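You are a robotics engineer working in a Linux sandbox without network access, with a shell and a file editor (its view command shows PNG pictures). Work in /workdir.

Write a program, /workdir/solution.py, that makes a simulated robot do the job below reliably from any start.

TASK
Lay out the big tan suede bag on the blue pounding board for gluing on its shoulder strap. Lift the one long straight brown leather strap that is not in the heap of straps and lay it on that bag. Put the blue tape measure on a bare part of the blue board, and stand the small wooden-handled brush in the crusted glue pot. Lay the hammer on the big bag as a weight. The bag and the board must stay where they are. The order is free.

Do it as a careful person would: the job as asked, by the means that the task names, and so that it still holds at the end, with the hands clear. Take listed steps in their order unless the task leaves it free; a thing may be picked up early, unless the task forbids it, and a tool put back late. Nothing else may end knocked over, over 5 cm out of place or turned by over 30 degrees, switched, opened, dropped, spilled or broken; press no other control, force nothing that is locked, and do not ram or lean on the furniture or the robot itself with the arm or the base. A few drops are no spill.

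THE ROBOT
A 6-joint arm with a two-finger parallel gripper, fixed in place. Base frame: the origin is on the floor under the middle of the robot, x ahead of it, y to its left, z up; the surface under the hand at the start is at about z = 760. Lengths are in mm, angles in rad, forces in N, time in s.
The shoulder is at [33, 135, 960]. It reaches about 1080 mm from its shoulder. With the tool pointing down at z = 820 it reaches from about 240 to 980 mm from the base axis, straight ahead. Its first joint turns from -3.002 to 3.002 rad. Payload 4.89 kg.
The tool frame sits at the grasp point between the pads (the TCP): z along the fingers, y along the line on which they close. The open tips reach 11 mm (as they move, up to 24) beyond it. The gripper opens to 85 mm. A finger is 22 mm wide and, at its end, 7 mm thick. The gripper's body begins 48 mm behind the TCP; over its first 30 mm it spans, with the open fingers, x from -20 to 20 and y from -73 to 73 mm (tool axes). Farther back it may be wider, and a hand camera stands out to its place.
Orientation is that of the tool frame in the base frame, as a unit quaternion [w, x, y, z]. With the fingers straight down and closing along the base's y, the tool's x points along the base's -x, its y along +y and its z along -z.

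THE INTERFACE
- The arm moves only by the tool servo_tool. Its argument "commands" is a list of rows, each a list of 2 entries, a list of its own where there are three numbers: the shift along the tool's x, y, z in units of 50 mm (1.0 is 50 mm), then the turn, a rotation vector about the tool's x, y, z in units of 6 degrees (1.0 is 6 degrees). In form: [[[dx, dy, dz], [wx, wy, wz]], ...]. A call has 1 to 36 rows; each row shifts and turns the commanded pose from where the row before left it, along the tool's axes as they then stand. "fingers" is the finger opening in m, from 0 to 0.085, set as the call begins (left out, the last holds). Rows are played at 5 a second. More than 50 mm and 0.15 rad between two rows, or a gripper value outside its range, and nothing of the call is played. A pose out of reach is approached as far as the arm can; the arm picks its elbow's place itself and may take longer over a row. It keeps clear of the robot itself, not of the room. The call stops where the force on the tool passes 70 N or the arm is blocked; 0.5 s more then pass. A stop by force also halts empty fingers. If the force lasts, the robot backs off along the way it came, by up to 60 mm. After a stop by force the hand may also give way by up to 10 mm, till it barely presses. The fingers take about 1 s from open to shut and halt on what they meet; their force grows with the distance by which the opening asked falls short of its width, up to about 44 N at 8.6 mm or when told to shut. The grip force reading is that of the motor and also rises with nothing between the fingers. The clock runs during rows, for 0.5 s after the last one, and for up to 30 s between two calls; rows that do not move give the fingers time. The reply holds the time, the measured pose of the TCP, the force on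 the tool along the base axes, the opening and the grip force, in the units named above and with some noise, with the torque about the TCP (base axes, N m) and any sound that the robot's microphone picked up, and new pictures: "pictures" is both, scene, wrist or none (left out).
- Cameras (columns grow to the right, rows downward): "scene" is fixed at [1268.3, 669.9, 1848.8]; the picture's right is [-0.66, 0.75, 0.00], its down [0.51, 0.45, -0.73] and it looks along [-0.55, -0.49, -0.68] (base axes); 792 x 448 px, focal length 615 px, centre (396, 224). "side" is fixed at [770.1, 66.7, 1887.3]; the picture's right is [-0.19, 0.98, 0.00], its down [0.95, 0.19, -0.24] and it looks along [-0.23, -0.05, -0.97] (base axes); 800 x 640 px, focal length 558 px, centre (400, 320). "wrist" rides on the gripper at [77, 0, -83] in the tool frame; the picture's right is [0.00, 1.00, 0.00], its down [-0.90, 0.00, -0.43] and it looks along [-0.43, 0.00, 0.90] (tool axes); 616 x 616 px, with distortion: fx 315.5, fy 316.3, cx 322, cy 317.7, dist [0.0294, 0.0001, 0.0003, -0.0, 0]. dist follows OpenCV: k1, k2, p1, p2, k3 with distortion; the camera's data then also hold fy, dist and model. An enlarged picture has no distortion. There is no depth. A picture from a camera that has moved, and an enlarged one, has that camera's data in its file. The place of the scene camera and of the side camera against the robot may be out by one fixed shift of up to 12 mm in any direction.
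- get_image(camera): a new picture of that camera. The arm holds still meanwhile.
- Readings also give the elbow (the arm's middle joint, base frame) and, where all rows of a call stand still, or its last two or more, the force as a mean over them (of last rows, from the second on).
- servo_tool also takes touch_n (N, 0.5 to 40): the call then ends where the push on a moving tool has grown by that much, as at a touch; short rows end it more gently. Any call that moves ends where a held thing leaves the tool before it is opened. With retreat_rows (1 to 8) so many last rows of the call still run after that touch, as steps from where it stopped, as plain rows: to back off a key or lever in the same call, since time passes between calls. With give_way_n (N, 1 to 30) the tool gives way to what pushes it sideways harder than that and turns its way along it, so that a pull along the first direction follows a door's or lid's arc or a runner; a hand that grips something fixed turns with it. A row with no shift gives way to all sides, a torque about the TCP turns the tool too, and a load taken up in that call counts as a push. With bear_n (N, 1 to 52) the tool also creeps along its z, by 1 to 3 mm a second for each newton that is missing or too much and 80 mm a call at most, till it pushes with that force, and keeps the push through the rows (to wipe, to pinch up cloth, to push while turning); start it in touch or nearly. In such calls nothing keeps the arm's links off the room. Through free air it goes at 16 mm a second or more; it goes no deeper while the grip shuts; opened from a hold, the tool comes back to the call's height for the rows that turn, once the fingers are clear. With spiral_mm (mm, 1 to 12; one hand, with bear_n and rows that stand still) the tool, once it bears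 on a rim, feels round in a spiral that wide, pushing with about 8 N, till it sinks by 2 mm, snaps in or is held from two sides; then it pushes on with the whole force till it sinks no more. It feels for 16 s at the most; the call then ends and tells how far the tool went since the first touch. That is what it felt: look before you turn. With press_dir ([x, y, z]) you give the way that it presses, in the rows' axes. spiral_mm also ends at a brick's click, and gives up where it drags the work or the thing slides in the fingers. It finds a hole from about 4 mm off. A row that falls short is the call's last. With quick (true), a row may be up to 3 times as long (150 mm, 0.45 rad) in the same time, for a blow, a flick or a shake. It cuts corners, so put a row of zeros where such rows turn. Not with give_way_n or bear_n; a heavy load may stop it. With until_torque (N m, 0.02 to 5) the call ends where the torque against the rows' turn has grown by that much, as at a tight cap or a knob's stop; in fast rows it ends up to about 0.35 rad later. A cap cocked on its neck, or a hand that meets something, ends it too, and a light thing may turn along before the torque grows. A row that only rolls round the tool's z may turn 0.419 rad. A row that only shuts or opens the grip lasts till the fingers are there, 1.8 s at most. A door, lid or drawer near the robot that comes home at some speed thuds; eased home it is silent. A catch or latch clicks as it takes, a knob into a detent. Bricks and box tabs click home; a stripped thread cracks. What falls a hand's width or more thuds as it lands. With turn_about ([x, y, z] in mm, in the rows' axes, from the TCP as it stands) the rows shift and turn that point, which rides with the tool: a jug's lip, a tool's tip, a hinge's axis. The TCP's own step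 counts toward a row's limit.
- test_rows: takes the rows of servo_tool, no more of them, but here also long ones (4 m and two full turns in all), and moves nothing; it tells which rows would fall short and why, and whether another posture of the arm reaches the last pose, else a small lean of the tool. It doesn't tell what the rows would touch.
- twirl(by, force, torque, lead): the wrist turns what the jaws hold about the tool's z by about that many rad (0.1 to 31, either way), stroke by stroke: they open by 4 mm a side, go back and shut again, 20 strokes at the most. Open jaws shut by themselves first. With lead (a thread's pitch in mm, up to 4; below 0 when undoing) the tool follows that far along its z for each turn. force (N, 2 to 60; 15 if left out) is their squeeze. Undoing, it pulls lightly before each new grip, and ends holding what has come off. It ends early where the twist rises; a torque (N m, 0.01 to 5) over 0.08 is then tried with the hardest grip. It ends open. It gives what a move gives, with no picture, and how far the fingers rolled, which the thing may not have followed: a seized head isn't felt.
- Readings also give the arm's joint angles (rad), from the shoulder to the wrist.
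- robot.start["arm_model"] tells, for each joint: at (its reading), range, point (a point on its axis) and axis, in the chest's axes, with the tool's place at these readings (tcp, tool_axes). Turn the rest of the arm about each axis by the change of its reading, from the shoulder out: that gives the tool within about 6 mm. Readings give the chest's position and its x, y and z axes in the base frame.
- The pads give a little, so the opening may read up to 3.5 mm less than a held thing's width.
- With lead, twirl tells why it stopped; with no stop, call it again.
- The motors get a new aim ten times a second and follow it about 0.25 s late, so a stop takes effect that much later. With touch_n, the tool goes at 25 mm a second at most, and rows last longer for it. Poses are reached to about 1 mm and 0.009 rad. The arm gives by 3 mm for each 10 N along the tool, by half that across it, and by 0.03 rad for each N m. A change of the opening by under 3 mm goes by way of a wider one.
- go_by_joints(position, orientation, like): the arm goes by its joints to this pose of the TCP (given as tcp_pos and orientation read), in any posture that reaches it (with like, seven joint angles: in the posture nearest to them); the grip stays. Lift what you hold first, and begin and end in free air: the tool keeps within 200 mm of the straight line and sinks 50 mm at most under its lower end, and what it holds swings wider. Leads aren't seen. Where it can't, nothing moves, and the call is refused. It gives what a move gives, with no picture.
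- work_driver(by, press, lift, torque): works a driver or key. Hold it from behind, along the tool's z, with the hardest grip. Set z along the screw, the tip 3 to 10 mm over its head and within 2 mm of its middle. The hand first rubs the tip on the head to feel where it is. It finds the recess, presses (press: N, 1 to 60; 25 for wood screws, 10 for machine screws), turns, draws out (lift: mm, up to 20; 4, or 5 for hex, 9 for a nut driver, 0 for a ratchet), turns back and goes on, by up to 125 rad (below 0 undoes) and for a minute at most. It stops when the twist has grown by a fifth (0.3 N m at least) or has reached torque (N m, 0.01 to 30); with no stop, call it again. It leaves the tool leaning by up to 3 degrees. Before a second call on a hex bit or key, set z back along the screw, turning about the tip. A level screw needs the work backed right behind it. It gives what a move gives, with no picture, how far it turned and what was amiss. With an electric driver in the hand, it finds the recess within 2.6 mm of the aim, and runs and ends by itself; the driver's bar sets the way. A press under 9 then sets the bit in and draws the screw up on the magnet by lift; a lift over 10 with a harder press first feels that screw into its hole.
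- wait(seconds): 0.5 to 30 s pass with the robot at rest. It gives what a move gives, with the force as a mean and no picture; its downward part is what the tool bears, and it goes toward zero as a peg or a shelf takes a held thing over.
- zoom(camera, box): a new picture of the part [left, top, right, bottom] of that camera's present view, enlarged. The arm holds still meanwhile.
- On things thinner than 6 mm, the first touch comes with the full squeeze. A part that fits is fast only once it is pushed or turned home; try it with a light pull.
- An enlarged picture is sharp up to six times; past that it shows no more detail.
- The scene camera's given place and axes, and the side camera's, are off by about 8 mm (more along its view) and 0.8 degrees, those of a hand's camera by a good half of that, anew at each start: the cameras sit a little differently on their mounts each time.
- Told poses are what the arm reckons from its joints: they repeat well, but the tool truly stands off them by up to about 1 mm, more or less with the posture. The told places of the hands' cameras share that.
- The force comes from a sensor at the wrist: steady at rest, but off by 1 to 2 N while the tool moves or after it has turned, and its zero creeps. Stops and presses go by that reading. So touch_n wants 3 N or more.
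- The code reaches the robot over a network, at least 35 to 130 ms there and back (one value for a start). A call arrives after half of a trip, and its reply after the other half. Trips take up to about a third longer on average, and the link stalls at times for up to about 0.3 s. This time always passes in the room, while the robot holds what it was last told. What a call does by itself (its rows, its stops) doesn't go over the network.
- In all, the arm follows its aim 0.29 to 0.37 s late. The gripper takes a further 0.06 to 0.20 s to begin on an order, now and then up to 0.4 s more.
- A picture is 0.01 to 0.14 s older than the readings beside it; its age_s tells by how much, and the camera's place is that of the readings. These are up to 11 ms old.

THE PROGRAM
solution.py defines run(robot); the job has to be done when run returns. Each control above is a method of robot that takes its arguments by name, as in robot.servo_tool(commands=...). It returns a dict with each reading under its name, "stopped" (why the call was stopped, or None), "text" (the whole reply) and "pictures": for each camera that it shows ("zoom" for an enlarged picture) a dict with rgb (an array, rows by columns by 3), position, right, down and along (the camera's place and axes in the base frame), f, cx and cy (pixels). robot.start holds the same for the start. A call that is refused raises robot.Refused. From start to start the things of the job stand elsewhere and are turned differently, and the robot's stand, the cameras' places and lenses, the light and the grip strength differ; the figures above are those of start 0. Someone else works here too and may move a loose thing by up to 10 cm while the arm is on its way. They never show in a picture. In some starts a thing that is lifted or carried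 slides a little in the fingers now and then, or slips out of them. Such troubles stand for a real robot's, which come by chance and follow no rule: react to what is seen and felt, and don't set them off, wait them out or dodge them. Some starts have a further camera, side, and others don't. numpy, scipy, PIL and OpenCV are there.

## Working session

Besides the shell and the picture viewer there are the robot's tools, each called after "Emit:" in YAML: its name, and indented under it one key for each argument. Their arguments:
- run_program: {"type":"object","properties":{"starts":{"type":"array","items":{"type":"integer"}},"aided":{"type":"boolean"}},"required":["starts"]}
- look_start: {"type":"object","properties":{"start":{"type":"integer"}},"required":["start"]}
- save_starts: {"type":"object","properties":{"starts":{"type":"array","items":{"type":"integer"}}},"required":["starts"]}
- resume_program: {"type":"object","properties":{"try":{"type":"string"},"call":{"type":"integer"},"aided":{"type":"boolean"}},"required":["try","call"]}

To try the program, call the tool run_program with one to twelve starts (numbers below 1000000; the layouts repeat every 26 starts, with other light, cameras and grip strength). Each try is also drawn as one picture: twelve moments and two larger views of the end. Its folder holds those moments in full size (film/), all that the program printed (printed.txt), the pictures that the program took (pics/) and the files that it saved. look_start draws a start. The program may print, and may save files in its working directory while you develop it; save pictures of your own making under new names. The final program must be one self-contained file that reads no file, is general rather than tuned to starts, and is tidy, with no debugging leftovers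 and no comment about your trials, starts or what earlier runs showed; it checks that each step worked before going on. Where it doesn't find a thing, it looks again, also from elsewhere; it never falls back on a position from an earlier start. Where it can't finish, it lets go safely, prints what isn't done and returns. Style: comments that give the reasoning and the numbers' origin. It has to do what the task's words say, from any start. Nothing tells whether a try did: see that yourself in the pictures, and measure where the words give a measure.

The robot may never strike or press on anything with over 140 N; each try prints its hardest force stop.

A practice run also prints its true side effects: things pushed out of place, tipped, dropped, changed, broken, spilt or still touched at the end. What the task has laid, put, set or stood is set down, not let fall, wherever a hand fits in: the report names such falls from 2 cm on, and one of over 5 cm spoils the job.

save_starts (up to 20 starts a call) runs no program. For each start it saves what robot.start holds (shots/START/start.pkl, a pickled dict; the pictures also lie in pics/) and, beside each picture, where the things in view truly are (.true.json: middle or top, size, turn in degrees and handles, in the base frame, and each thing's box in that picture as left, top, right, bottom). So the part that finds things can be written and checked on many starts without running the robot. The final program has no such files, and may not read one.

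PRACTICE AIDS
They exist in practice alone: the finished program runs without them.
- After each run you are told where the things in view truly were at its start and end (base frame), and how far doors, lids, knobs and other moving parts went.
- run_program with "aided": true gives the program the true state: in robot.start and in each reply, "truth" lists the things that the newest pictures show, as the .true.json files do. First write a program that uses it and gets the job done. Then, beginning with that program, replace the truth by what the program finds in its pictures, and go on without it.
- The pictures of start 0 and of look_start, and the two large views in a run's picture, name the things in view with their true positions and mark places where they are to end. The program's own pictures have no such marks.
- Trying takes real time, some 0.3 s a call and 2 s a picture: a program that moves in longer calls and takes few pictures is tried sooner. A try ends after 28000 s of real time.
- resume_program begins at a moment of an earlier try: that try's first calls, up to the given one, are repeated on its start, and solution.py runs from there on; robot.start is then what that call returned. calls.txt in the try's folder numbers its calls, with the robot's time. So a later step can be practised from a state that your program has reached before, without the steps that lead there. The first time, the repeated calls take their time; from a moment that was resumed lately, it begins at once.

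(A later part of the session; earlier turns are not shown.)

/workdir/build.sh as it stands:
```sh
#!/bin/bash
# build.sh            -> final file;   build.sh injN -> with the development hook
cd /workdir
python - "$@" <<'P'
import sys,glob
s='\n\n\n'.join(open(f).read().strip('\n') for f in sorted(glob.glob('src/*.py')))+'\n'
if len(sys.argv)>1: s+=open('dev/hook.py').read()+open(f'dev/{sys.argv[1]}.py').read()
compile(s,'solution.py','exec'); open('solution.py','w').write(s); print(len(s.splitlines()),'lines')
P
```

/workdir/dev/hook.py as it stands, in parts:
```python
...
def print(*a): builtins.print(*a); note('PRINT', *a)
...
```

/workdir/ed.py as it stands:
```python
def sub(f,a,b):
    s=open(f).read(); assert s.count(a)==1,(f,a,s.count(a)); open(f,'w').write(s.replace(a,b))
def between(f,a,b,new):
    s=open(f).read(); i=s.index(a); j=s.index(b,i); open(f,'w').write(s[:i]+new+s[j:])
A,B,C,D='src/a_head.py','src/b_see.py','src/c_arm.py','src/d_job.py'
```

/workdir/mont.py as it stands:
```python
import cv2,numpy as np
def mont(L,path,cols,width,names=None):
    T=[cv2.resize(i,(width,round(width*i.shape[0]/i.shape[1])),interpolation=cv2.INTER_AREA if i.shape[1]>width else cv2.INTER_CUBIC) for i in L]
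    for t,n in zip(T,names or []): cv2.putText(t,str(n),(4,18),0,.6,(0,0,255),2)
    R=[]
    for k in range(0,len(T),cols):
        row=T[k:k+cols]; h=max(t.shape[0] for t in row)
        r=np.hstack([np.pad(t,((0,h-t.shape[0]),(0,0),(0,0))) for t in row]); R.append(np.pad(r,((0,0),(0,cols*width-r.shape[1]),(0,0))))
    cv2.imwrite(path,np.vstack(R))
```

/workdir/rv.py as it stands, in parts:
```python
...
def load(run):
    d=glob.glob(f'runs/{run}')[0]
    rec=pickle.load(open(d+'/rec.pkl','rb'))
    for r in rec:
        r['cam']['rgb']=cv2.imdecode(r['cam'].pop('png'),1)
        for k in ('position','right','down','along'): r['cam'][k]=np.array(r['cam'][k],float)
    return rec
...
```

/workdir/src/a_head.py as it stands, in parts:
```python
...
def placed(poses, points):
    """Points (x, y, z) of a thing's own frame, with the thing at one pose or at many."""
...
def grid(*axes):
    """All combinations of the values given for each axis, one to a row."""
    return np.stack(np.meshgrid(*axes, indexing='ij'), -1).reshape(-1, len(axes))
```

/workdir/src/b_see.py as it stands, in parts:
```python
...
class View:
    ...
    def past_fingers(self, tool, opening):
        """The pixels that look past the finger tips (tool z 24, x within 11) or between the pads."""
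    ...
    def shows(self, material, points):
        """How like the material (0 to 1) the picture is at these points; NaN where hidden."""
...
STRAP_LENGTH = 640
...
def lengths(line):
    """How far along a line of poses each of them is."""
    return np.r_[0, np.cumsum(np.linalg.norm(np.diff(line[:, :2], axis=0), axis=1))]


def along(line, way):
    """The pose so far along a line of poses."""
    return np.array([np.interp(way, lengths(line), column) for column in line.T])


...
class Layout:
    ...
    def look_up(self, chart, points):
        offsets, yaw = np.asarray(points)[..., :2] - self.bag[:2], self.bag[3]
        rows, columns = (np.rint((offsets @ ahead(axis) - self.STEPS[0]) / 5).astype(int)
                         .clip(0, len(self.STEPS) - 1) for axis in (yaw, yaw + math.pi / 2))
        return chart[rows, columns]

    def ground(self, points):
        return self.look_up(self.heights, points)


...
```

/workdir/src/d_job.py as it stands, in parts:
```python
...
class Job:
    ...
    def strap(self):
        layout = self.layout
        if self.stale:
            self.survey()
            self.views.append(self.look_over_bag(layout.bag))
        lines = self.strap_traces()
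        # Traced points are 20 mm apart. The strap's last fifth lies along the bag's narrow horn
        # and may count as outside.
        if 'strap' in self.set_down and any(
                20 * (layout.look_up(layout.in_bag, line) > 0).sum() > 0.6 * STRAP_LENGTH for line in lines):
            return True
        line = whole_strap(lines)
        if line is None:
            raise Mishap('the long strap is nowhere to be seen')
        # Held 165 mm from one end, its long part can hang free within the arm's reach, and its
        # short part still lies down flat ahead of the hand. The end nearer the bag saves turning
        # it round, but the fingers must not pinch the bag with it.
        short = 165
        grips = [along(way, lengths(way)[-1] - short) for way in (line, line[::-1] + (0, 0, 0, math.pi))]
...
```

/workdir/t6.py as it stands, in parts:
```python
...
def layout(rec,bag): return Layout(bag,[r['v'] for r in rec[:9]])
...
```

Emit:
run_program:
  starts: [260,265,266,267,269,272,278,279,280,281,283,284]

```text
start 260: the program ran to its end; ended at 353 s after 211 calls; force stops 0; side effects: none; picture: runs/034_start260/film.png
truly, at the start (base frame, mm): long shoulder strap middle [350.0, -51.0, 761.0], its own corners [[329.0, 269.0, 761.0], [345.0, -371.0, 761.0], [371.0, -371.0, 761.0], [355.0, 269.0, 761.0]], 100% lying open; suede shoulder bag middle [704.0, 312.0, 788.0]; tape measure middle [432.0, -27.0, 793.0], turned 73.0 degrees; pounding board top [775.0, 235.0, 770.0], turned -87.0 degrees; glue brush middle [331.0, -115.0, 766.0], turned -173.0 degrees; crusted glue pot middle [460.0, -289.0, 801.0], turned -104.0 degrees; cobbler's hammer middle [635.0, -308.0, 774.0], turned -90.0 degrees
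truly, at the end (base frame, mm): long shoulder strap middle [752.0, 318.0, 793.0], its own corners [[1006.0, 508.0, 780.0], [489.0, 147.0, 839.0], [502.0, 125.0, 832.0], [1021.0, 487.0, 777.0]], 100% lying open; suede shoulder bag middle [704.0, 312.0, 786.0]; tape measure middle [608.0, 26.0, 803.0], turned -1.0 degrees; pounding board top [775.0, 235.0, 770.0], turned -87.0 degrees; glue brush middle [477.0, -255.0, 868.0], turned 64.0 degrees; crusted glue pot middle [466.0, -279.0, 801.0], turned -103.0 degrees; cobbler's hammer middle [795.0, 148.0, 793.0], turned -55.0 degrees; leather offcut middle [779.0, -281.0, 761.0], its own corners [[818.0, -245.0, 761.0], [729.0, -298.0, 761.0], [740.0, -317.0, 761.0], [829.0, -264.0, 761.0]], 100% lying open
All done.

start 265: the program ran to its end; ended at 375 s after 212 calls; force stops 0; side effects: none; picture: runs/034_start265/film.png
truly, at the start (base frame, mm): long shoulder strap middle [400.0, 149.0, 762.0], its own corners [[379.0, 469.0, 761.0], [394.0, -170.0, 761.0], [420.0, -170.0, 761.0], [405.0, 469.0, 761.0]], 100% lying open; suede shoulder bag middle [754.0, 512.0, 788.0]; tape measure middle [285.0, 314.0, 793.0], turned -104.0 degrees; pounding board top [825.0, 435.0, 770.0], turned -87.0 degrees; glue brush middle [338.0, 10.0, 763.0], turned 143.0 degrees; crusted glue pot middle [510.0, -269.0, 801.0], turned -8.0 degrees; cobbler's hammer middle [685.0, -108.0, 774.0], turned -90.0 degrees
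truly, at the end (base frame, mm): long shoulder strap middle [781.0, 493.0, 793.0], its own corners [[1041.0, 676.0, 784.0], [515.0, 323.0, 826.0], [529.0, 303.0, 819.0], [1054.0, 654.0, 777.0]], 100% lying open; suede shoulder bag middle [754.0, 512.0, 786.0]; tape measure middle [662.0, 221.0, 803.0], turned 179.0 degrees; pounding board top [825.0, 435.0, 770.0], turned -87.0 degrees; glue brush middle [525.0, -231.0, 867.0], turned -110.0 degrees; crusted glue pot middle [513.0, -265.0, 801.0], turned -7.0 degrees; cobbler's hammer middle [844.0, 348.0, 793.0], turned -55.0 degrees
All done.

start 266: the program ran to its end; ended at 423 s after 240 calls; force stops 0; side effects: none; picture: runs/034_start266/film.png
truly, at the start (base frame, mm): long shoulder strap middle [400.0, -1.0, 762.0], its own corners [[379.0, 318.0, 761.0], [394.0, -320.0, 761.0], [420.0, -320.0, 761.0], [405.0, 319.0, 761.0]], 100% lying open; suede shoulder bag middle [754.0, 362.0, 788.0]; tape measure middle [310.0, 228.0, 793.0], turned -154.0 degrees; pounding board top [825.0, 285.0, 770.0], turned -87.0 degrees; glue brush middle [363.0, -133.0, 763.0], turned 138.0 degrees; crusted glue pot middle [460.0, -464.0, 801.0], turned -124.0 degrees; cobbler's hammer middle [685.0, -258.0, 774.0], turned -90.0 degrees
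truly, at the end (base frame, mm): long shoulder strap middle [796.0, 369.0, 792.0], its own corners [[1041.0, 573.0, 781.0], [543.0, 183.0, 835.0], [558.0, 162.0, 828.0], [1056.0, 552.0, 778.0]], 100% lying open; suede shoulder bag middle [748.0, 366.0, 786.0]; tape measure middle [661.0, 76.0, 803.0], turned 179.0 degrees; pounding board top [825.0, 285.0, 770.0], turned -87.0 degrees; glue brush middle [484.0, -434.0, 868.0], turned -130.0 degrees; crusted glue pot middle [462.0, -461.0, 801.0], turned -124.0 degrees; cobbler's hammer middle [844.0, 205.0, 793.0], turned -54.0 degrees
All done.

start 267: the program ran to its end; ended at 356 s after 210 calls; force stops 0; side effects: none; picture: runs/034_start267/film.png
truly, at the start (base frame, mm): long shoulder strap middle [390.0, 176.0, 763.0], its own corners [[149.0, 386.0, 761.0], [611.0, -55.0, 761.0], [629.0, -36.0, 761.0], [167.0, 405.0, 761.0]], 100% lying open; suede shoulder bag middle [383.0, 683.0, 788.0]; tape measure middle [240.0, 206.0, 793.0], turned -178.0 degrees; pounding board top [487.0, 679.0, 770.0], turned -42.0 degrees; glue brush middle [492.0, 167.0, 767.0], turned -160.0 degrees; crusted glue pot middle [685.0, -122.0, 801.0], turned -24.0 degrees; cobbler's hammer middle [773.0, 197.0, 774.0], turned -45.0 degrees
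truly, at the end (base frame, mm): long shoulder strap middle [417.0, 716.0, 791.0], its own corners [[440.0, 1033.0, 781.0], [372.0, 404.0, 830.0], [397.0, 400.0, 824.0], [466.0, 1030.0, 779.0]], 100% lying open; suede shoulder bag middle [378.0, 682.0, 786.0]; tape measure middle [519.0, 411.0, 803.0], turned -136.0 degrees; pounding board top [487.0, 679.0, 770.0], turned -42.0 degrees; glue brush middle [688.0, -89.0, 868.0], turned -93.0 degrees; crusted glue pot middle [685.0, -120.0, 801.0], turned -24.0 degrees; cobbler's hammer middle [563.0, 634.0, 793.0], turned -10.0 degrees
All done.

start 269: the program ran to its end; ended at 383 s after 228 calls; force stops 0; side effects: none; picture: runs/034_start269/film.png
truly, at the start (base frame, mm): long shoulder strap middle [350.0, -1.0, 761.0], its own corners [[329.0, 319.0, 761.0], [345.0, -321.0, 761.0], [371.0, -320.0, 761.0], [355.0, 319.0, 761.0]], 100% lying open; suede shoulder bag middle [704.0, 362.0, 788.0]; tape measure middle [432.0, 5.0, 793.0], turned 47.0 degrees; pounding board top [775.0, 285.0, 770.0], turned -87.0 degrees; glue brush middle [280.0, -154.0, 763.0], turned -66.0 degrees; crusted glue pot middle [452.0, -365.0, 801.0], turned -175.0 degrees; cobbler's hammer middle [635.0, -258.0, 774.0], turned -90.0 degrees
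truly, at the end (base frame, mm): long shoulder strap middle [753.0, 364.0, 792.0], its own corners [[1004.0, 559.0, 781.0], [493.0, 187.0, 835.0], [507.0, 166.0, 829.0], [1018.0, 538.0, 778.0]], 100% lying open; suede shoulder bag middle [704.0, 362.0, 786.0]; tape measure middle [610.0, 72.0, 803.0], turned 0.0 degrees; pounding board top [775.0, 285.0, 770.0], turned -87.0 degrees; glue brush middle [479.0, -327.0, 868.0], turned -129.0 degrees; crusted glue pot middle [458.0, -355.0, 801.0], turned -175.0 degrees; cobbler's hammer middle [795.0, 198.0, 793.0], turned -55.0 degrees
hammer: it slipped out of the fingers
All done.

start 272: the program ran to its end; ended at 341 s after 210 calls; force stops 0; side effects: none; picture: runs/034_start272/film.png
truly, at the start (base frame, mm): long shoulder strap middle [351.0, -101.0, 762.0], its own corners [[329.0, 218.0, 761.0], [348.0, -421.0, 761.0], [374.0, -420.0, 761.0], [355.0, 219.0, 761.0]], 100% lying open; suede shoulder bag middle [704.0, 262.0, 788.0]; tape measure middle [473.0, -32.0, 793.0], turned -59.0 degrees; pounding board top [775.0, 185.0, 770.0], turned -87.0 degrees; glue brush middle [416.0, -197.0, 763.0], turned -130.0 degrees; crusted glue pot middle [457.0, -379.0, 801.0], turned -80.0 degrees; cobbler's hammer middle [635.0, -358.0, 774.0], turned -90.0 degrees
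truly, at the end (base frame, mm): long shoulder strap middle [751.0, 269.0, 793.0], its own corners [[1000.0, 467.0, 780.0], [492.0, 92.0, 837.0], [506.0, 71.0, 830.0], [1015.0, 446.0, 779.0]], 100% lying open; suede shoulder bag middle [704.0, 262.0, 786.0]; tape measure middle [611.0, -25.0, 803.0], turned -1.0 degrees; pounding board top [775.0, 185.0, 770.0], turned -87.0 degrees; glue brush middle [480.0, -344.0, 868.0], turned -123.0 degrees; crusted glue pot middle [461.0, -372.0, 801.0], turned -81.0 degrees; cobbler's hammer middle [799.0, 96.0, 793.0], turned -56.0 degrees
All done.

start 278: the program ran to its end; ended at 434 s after 244 calls; force stops 0; side effects: none; picture: runs/034_start278/film.png
truly, at the start (base frame, mm): long shoulder strap middle [400.0, -151.0, 761.0], its own corners [[378.0, 169.0, 761.0], [398.0, -471.0, 761.0], [424.0, -470.0, 761.0], [404.0, 169.0, 761.0]], 100% lying open; suede shoulder bag middle [754.0, 212.0, 788.0]; tape measure middle [458.0, -43.0, 793.0], turned 91.0 degrees; pounding board top [825.0, 135.0, 770.0], turned -87.0 degrees; glue brush middle [432.0, -191.0, 765.0], turned 53.0 degrees; crusted glue pot middle [523.0, -464.0, 801.0], turned -102.0 degrees; cobbler's hammer middle [685.0, -408.0, 774.0], turned -90.0 degrees
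truly, at the end (base frame, mm): long shoulder strap middle [805.0, 211.0, 792.0], its own corners [[1058.0, 404.0, 781.0], [545.0, 32.0, 834.0], [560.0, 12.0, 828.0], [1072.0, 383.0, 777.0]], 100% lying open; suede shoulder bag middle [754.0, 212.0, 786.0]; tape measure middle [659.0, -78.0, 803.0], turned 180.0 degrees; pounding board top [825.0, 135.0, 770.0], turned -87.0 degrees; glue brush middle [547.0, -434.0, 868.0], turned -130.0 degrees; crusted glue pot middle [526.0, -460.0, 801.0], turned -102.0 degrees; cobbler's hammer middle [850.0, 38.0, 794.0], turned -56.0 degrees
All done.

start 279: the program ran to its end; ended at 351 s after 208 calls; force stops 0; side effects: none; picture: runs/034_start279/film.png
truly, at the start (base frame, mm): long shoulder strap middle [400.0, -251.0, 761.0], its own corners [[379.0, 69.0, 761.0], [395.0, -571.0, 761.0], [421.0, -570.0, 761.0], [405.0, 69.0, 761.0]], 100% lying open; suede shoulder bag middle [754.0, 112.0, 788.0]; tape measure middle [445.0, 40.0, 793.0], turned 107.0 degrees; pounding board top [825.0, 35.0, 770.0], turned -87.0 degrees; glue brush middle [290.0, -231.0, 763.0], turned 84.0 degrees; crusted glue pot middle [488.0, -687.0, 801.0], turned 120.0 degrees; cobbler's hammer middle [685.0, -508.0, 774.0], turned -90.0 degrees; blue pounding board middle [825.0, 35.0, 765.0], turned -87.0 degrees; front D-ring middle [819.0, 153.0, 786.0], turned 74.0 degrees
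truly, at the end (base frame, mm): long shoulder strap middle [794.0, 125.0, 795.0], its own corners [[1043.0, 321.0, 779.0], [532.0, -46.0, 842.0], [545.0, -67.0, 835.0], [1059.0, 301.0, 778.0]], 100% lying open; suede shoulder bag middle [754.0, 113.0, 786.0]; tape measure middle [660.0, -173.0, 803.0], turned -180.0 degrees; pounding board top [825.0, 35.0, 770.0], turned -87.0 degrees; glue brush middle [531.0, -670.0, 868.0], turned -159.0 degrees; crusted glue pot middle [501.0, -681.0, 801.0], turned 118.0 degrees; cobbler's hammer middle [848.0, -49.0, 793.0], turned -56.0 degrees
All done.

start 280: the program ran to its end; ended at 344 s after 208 calls; force stops 0; side effects: none; picture: runs/034_start280/film.png
truly, at the start (base frame, mm): long shoulder strap middle [401.0, -48.0, 761.0], its own corners [[377.0, 272.0, 761.0], [399.0, -368.0, 761.0], [425.0, -367.0, 761.0], [403.0, 272.0, 761.0]], 100% lying open; suede shoulder bag middle [754.0, 312.0, 788.0]; tape measure middle [384.0, -114.0, 795.0], turned 167.0 degrees; pounding board top [825.0, 235.0, 770.0], turned -87.0 degrees; glue brush middle [470.0, -146.0, 763.0], turned 78.0 degrees; crusted glue pot middle [509.0, -430.0, 801.0], turned 62.0 degrees; cobbler's hammer middle [685.0, -308.0, 774.0], turned -90.0 degrees
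truly, at the end (base frame, mm): long shoulder strap middle [790.0, 325.0, 796.0], its own corners [[1052.0, 504.0, 782.0], [519.0, 171.0, 847.0], [530.0, 149.0, 840.0], [1066.0, 483.0, 779.0]], 100% lying open; suede shoulder bag middle [754.0, 313.0, 786.0]; tape measure middle [660.0, 24.0, 803.0], turned 180.0 degrees; pounding board top [825.0, 235.0, 770.0], turned -87.0 degrees; glue brush middle [533.0, -393.0, 868.0], turned -125.0 degrees; crusted glue pot middle [517.0, -417.0, 801.0], turned 62.0 degrees; cobbler's hammer middle [845.0, 148.0, 793.0], turned -55.0 degrees
All done.

start 281: the program ran to its end; ended at 346 s after 208 calls; force stops 0; side effects: none; picture: runs/034_start281/film.png
truly, at the start (base frame, mm): long shoulder strap middle [400.0, -51.0, 761.0], its own corners [[379.0, 269.0, 761.0], [395.0, -371.0, 761.0], [421.0, -370.0, 761.0], [405.0, 269.0, 761.0]], 100% lying open; suede shoulder bag middle [754.0, 312.0, 788.0]; tape measure middle [468.0, 30.0, 793.0], turned -58.0 degrees; pounding board top [825.0, 235.0, 770.0], turned -87.0 degrees; glue brush middle [308.0, -203.0, 763.0], turned -72.0 degrees; crusted glue pot middle [485.0, -427.0, 801.0], turned -136.0 degrees; cobbler's hammer middle [685.0, -308.0, 774.0], turned -90.0 degrees
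truly, at the end (base frame, mm): long shoulder strap middle [802.0, 314.0, 792.0], its own corners [[1058.0, 503.0, 781.0], [539.0, 141.0, 837.0], [553.0, 120.0, 830.0], [1072.0, 481.0, 777.0]], 100% lying open; suede shoulder bag middle [754.0, 312.0, 786.0]; tape measure middle [653.0, 23.0, 803.0], turned -1.0 degrees; pounding board top [825.0, 235.0, 770.0], turned -87.0 degrees; glue brush middle [507.0, -392.0, 868.0], turned -125.0 degrees; crusted glue pot middle [488.0, -420.0, 801.0], turned -137.0 degrees; cobbler's hammer middle [844.0, 148.0, 793.0], turned -56.0 degrees
All done.

start 283: the program ran to its end; ended at 344 s after 208 calls; force stops 0; side effects: none; picture: runs/034_start283/film.png
truly, at the start (base frame, mm): long shoulder strap middle [400.0, -51.0, 761.0], its own corners [[379.0, 269.0, 761.0], [395.0, -371.0, 761.0], [421.0, -370.0, 761.0], [405.0, 269.0, 761.0]], 100% lying open; suede shoulder bag middle [754.0, 312.0, 788.0]; tape measure middle [341.0, -48.0, 793.0], turned -170.0 degrees; pounding board top [825.0, 235.0, 770.0], turned -87.0 degrees; glue brush middle [481.0, -191.0, 763.0], turned 96.0 degrees; crusted glue pot middle [448.0, -460.0, 801.0], turned -134.0 degrees; cobbler's hammer middle [685.0, -308.0, 774.0], turned -90.0 degrees
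truly, at the end (base frame, mm): long shoulder strap middle [797.0, 316.0, 792.0], its own corners [[1042.0, 519.0, 781.0], [542.0, 131.0, 834.0], [557.0, 110.0, 828.0], [1058.0, 498.0, 778.0]], 100% lying open; suede shoulder bag middle [749.0, 315.0, 786.0]; tape measure middle [659.0, 22.0, 803.0], turned 179.0 degrees; pounding board top [825.0, 235.0, 770.0], turned -87.0 degrees; glue brush middle [473.0, -427.0, 868.0], turned 50.0 degrees; crusted glue pot middle [455.0, -449.0, 801.0], turned -136.0 degrees; cobbler's hammer middle [847.0, 152.0, 793.0], turned -55.0 degrees
All done.

start 284: the program ran to its end; ended at 356 s after 210 calls; force stops 0; side effects: none; picture: runs/034_start284/film.png
truly, at the start (base frame, mm): long shoulder strap middle [401.0, -2.0, 763.0], its own corners [[380.0, 316.0, 761.0], [398.0, -321.0, 761.0], [424.0, -320.0, 761.0], [406.0, 317.0, 761.0]], 100% lying open; suede shoulder bag middle [754.0, 362.0, 788.0]; tape measure middle [349.0, 48.0, 793.0], turned 83.0 degrees; pounding board top [825.0, 285.0, 770.0], turned -87.0 degrees; glue brush middle [441.0, -107.0, 765.0], turned 113.0 degrees; crusted glue pot middle [430.0, -445.0, 801.0], turned 148.0 degrees; cobbler's hammer middle [685.0, -258.0, 774.0], turned -90.0 degrees; blue pounding board middle [825.0, 285.0, 765.0], turned -87.0 degrees
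truly, at the end (base frame, mm): long shoulder strap middle [811.0, 370.0, 791.0], its own corners [[1065.0, 561.0, 777.0], [550.0, 196.0, 837.0], [564.0, 175.0, 831.0], [1079.0, 539.0, 773.0]], 100% lying open; suede shoulder bag middle [754.0, 362.0, 786.0]; tape measure middle [660.0, 76.0, 803.0], turned -1.0 degrees; pounding board top [825.0, 285.0, 770.0], turned -87.0 degrees; glue brush middle [462.0, -408.0, 868.0], turned -129.0 degrees; crusted glue pot middle [442.0, -433.0, 801.0], turned 148.0 degrees; cobbler's hammer middle [848.0, 199.0, 793.0], turned -56.0 degrees
All done.
```

```bash
cd /workdir && cp solution.py fallback_034.py && cat > endv.py <<'E'
# endv.py BATCH -> last view over the bag, and last view of the pot, for each run
import sys,glob,cv2,json,numpy as np
from mont import mont
L=[];N=[];P=[]
for d in sorted(glob.glob(f'runs/{sys.argv[1]}_start*')):
    fs=sorted(glob.glob(d+'/pics/*_wrist.png'))
    L.append(cv2.imread(fs[-6])[30:450,80:520]); N.append(d.split('start')[1]); P.append(cv2.imread(fs[-1])[130:430,170:470])
T=[np.hstack([cv2.resize(a,(272,260),interpolation=cv2.INTER_AREA),cv2.resize(b,(260,260),interpolation=cv2.INTER_AREA)]) for a,b in zip(L,P)]
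mont(T,'v/a.png',3,532,N)
E
python endv.py 034
```

```text
(no output)
```

View /workdir/v/a.png

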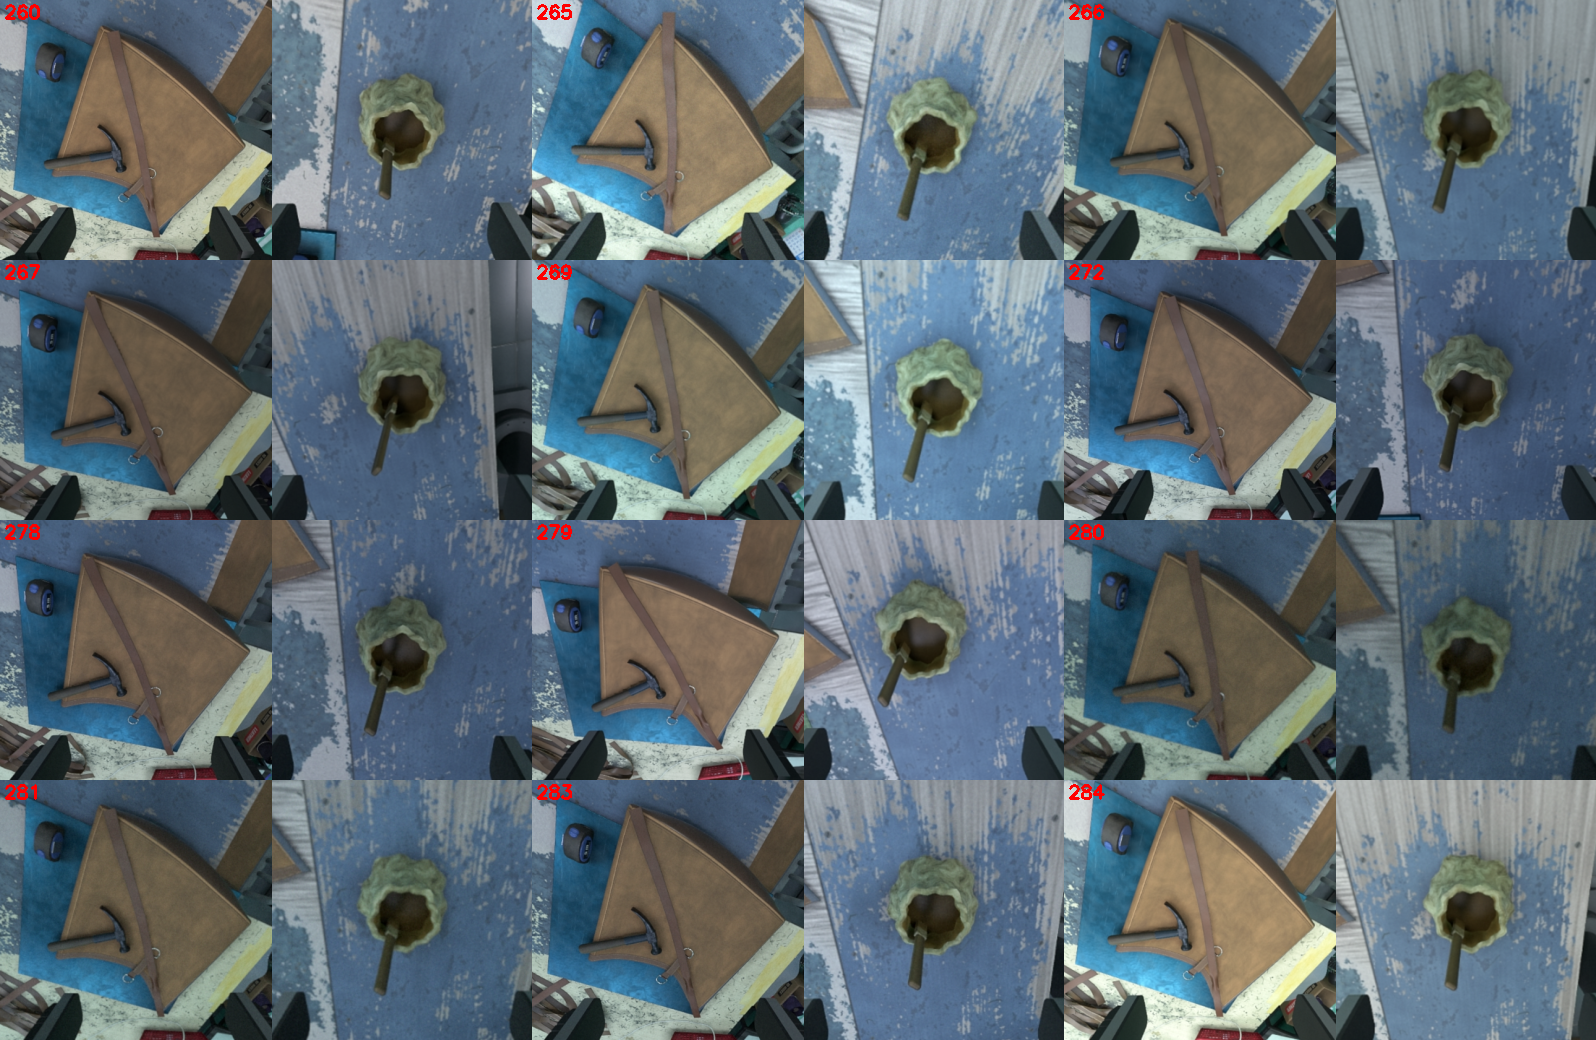

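```bash
cd /workdir && awk 'length>103{print FILENAME": "FNR": "$0}' src/*.py; python - <<'E'
import glob,pickle,numpy as np
names=["cobbler's hammer",'tape measure','glue brush','crusted glue pot','long shoulder strap']
for f in sorted(glob.glob('runs/0[123]*/rec2.pkl')):
    try: rec=pickle.load(open(f,'rb'))['rec']
    except Exception: continue
    out=[]
    for n in names:
        last=None
        for i,r in enumerate(rec):
            t=r['T'].get(n)
            if not t: continue
            c=np.array(t['centre'])
            if last is not None and np.linalg.norm(c-last)>20:
                if np.linalg.norm(c-last)<115 and abs(c[2]-last[2])<4: out.append(f"{n.split()[-1]}@{i}:{r['tag'][-22:]}:{np.linalg.norm(c-last):.0f}")
                break
            last=c
    if out: print(f[5:17],out)
E
```

```text
src/b_see.py: 47:         self.free = (cv2.erode(self.rgb.max(2), np.ones((5, 5))) > 0) & self.past_fingers(tool, opening)
src/b_see.py: 310:         left, middle, right = (view.shows('upright wood', points + side * aside) for side in (-1, 0, 1))
src/d_job.py: 110:         under = self.layout.ground(placed(grip, grid((-11, 11), (-arm.opening / 2, arm.opening / 2), [0])))
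src/d_job.py: 147:                 arm.to_height(arm.place[2] + 90, step=20)  # straight out of the pot, should it be in it
src/d_job.py: 357:                 20 * (layout.look_up(layout.in_bag, line) > 0).sum() > 0.6 * STRAP_LENGTH for line in lines):
src/d_job.py: 366:         grips = [along(way, lengths(way)[-1] - short) for way in (line, line[::-1] + (0, 0, 0, math.pi))]
014_start133 ['measure@18:tape/find:44']
014_start134 ['measure@33:tape/find:57']
014_start138 ['measure@18:tape/find:42', 'pot@24:brush/approach:91']
020_start142 ['measure@15:tape/find:28']
020_start144 ['measure@14:tape/find:46']
020_start148 ['brush@18:brush/find:48']
023_start155 ['measure@14:tape/find:21']
023_start162 ['brush@20:brush/find:28']
025_start163 ['strap@18:brush:98']
025_start174 ['brush@18:brush/find:47']
025_start188 ['brush@18:brush/find:30']
033_start189 ['strap@18:brush:28']
033_start214 ['brush@18:brush/find:30']
033_start226 ['brush@20:brush/find:49']
```

```bash
cd /workdir && grep -l "hammer: it is no longer" runs/*/printed.txt; grep -l "pot is no longer" runs/*/printed.txt; cat runs/014_start138/printed.txt | head; grep -n "pic 2[1-4] " -B1 -A3 runs/014_start138/log.txt | cut -c1-170 | head -40
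```

```text
runs/014_start131/printed.txt
runs/014_start134/printed.txt
runs/025_start178/printed.txt
hammer: it slipped out of the fingers
tape: it slipped out of the fingers
brush: it slipped out of the fingers
strap: it slipped out of the fingers
All done.
140-  113 rows2 [606.9 139.  230. ] F [0.4, 0.1, -0.6] Tq [-0.05, 0.07, -0.01] w 85.2 t 196.4  
141:  pic 21 tape/find ([548.0, 125.0, 43.0], 179.0, 1, None)
142-   fit TAPE_ON_EDGE r160 0.64 [545.4 124.5  10. ] 178 err [ 2.6  0.5 -0.5]
143-RESULT True cpu 0.2
144-STEP brush
--
146-  116 rows2 [ 490.4 -225.7  219.9] F [-0.1, 0.3, 1.7] Tq [-0.03, 0.0, 0.0] w 85.2 t 201.0  
147:  pic 22 brush/find ([406.0, -76.0, 3.0], 27.0, 0, None)
148-   fit POT r160 0.64 [ 437. -200.    0.] 5 err [-0.  -3.  95.1]
149-  118 rows4 [442.2 -99.4 219.6] F [-0.3, -0.2, 1.3] Tq [0.02, -0.05, 0.03] w 85.2 t 204.4 {'fingers': 0.085} 
150-  119 rows2 [442.3 -99.4 219.9] F [-0.2, 0.0, 1.2] Tq [0.01, -0.01, 0.02] w 85.2 t 205.5  
151:  pic 23 brush/find ([406.0, -76.0, 3.0], 27.0, 0, None)
152-   fit BRUSH r160 0.65 [381.5 -86.5   0. ] 27 err [-26.6   1.8  -0. ]
153-   brush_grip (np.float64(-38.0), 0.0, np.False_)
154-  121 rows6 [ 347.8 -104.7  219.5] F [1.6, 0.6, -1.3] Tq [-0.09, 0.25, -0.02] w 30.0 t 209.0 {'fingers': 0.03} 
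--
156-  123 rows2 [ 346.9 -103.3  120.5] F [0.8, 0.7, -0.8] Tq [-0.12, 0.13, 0.01] w 30.0 t 211.5  
157:  pic 24 brush/approach ([406.0, -76.0, 3.0], 27.0, 0, None)
158-   fit BRUSH r30 0.61 [381.  -87.5   0. ] 27 err [-27.5   1.1  -0. ]
159-  125 rows1 [ 347.6 -104.1  120.3] F [0.5, 0.7, -1.2] Tq [-0.11, 0.09, -0.03] w 30.0 t 212.7  
160-  126 rows23 [ 348.  -104.7   30.6] F [0.2, -0.8, 0.3] Tq [0.11, 0.02, -0.01] w 30.0 t 218.1 {'touch_n': 4} 
```

```bash
cd /workdir && python - <<'E'
from ed import *
sub(B,"""        self.free = (cv2.erode(self.rgb.max(2), np.ones((5, 5))) > 0) & self.past_fingers(tool, opening)
""","""        in_frame = cv2.erode(self.rgb.max(2), np.ones((5, 5))) > 0
        self.free = in_frame & self.past_fingers(tool, opening)
""")
sub(B,"""        left, middle, right = (view.shows('upright wood', points + side * aside) for side in (-1, 0, 1))
""","""        left, middle, right = (view.shows('upright wood', points + side * aside)
                               for side in (-1, 0, 1))
""")
sub(D,"""        under = self.layout.ground(placed(grip, grid((-11, 11), (-arm.opening / 2, arm.opening / 2), [0])))
""","""        finger_corners = grid((-11, 11), (-arm.opening / 2, arm.opening / 2), [0])
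        under = self.layout.ground(placed(grip, finger_corners))
""")
sub(D,"""step=20)  # straight out of the pot, should it be in it""","""step=20)  # straight up, as it may be in the pot""")
sub(D,"""        if 'strap' in self.set_down and any(
                20 * (layout.look_up(layout.in_bag, line) > 0).sum() > 0.6 * STRAP_LENGTH for line in lines):
""","""        on_bag = [20 * (layout.look_up(layout.in_bag, line) > 0).sum() for line in lines]
        if 'strap' in self.set_down and max(on_bag, default=0) > 0.6 * STRAP_LENGTH:
""")
sub(D,"""        grips = [along(way, lengths(way)[-1] - short) for way in (line, line[::-1] + (0, 0, 0, math.pi))]
""","""        grips = [along(way, lengths(way)[-1] - short)
                 for way in (line, line[::-1] + (0, 0, 0, math.pi))]
""")
E
./build.sh; python - <<'E'
import random
random.seed(5)
print([26*random.randrange(100,38000)+l for l in (1,2,3,4,8,10,11,13,14,15,16,22)])
print([26*random.randrange(100,38000)+l for l in (17,25,0,5,6,7,9,12,18,20,22,24)])
print([26*random.randrange(100,38000)+l for l in (19,21,23,1,3,7,13,14,4,22,24,25)])
E
```

```text
993 lines
[437841, 613498, 905739, 52004, 795998, 426956, 90959, 269867, 195508, 636105, 801856, 422756]
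[651395, 929135, 176332, 980543, 427446, 24941, 371887, 698060, 478834, 312852, 666194, 274558]
[125183, 239065, 760575, 218479, 227919, 5623, 11661, 359490, 369750, 285216, 286284, 495559]
```

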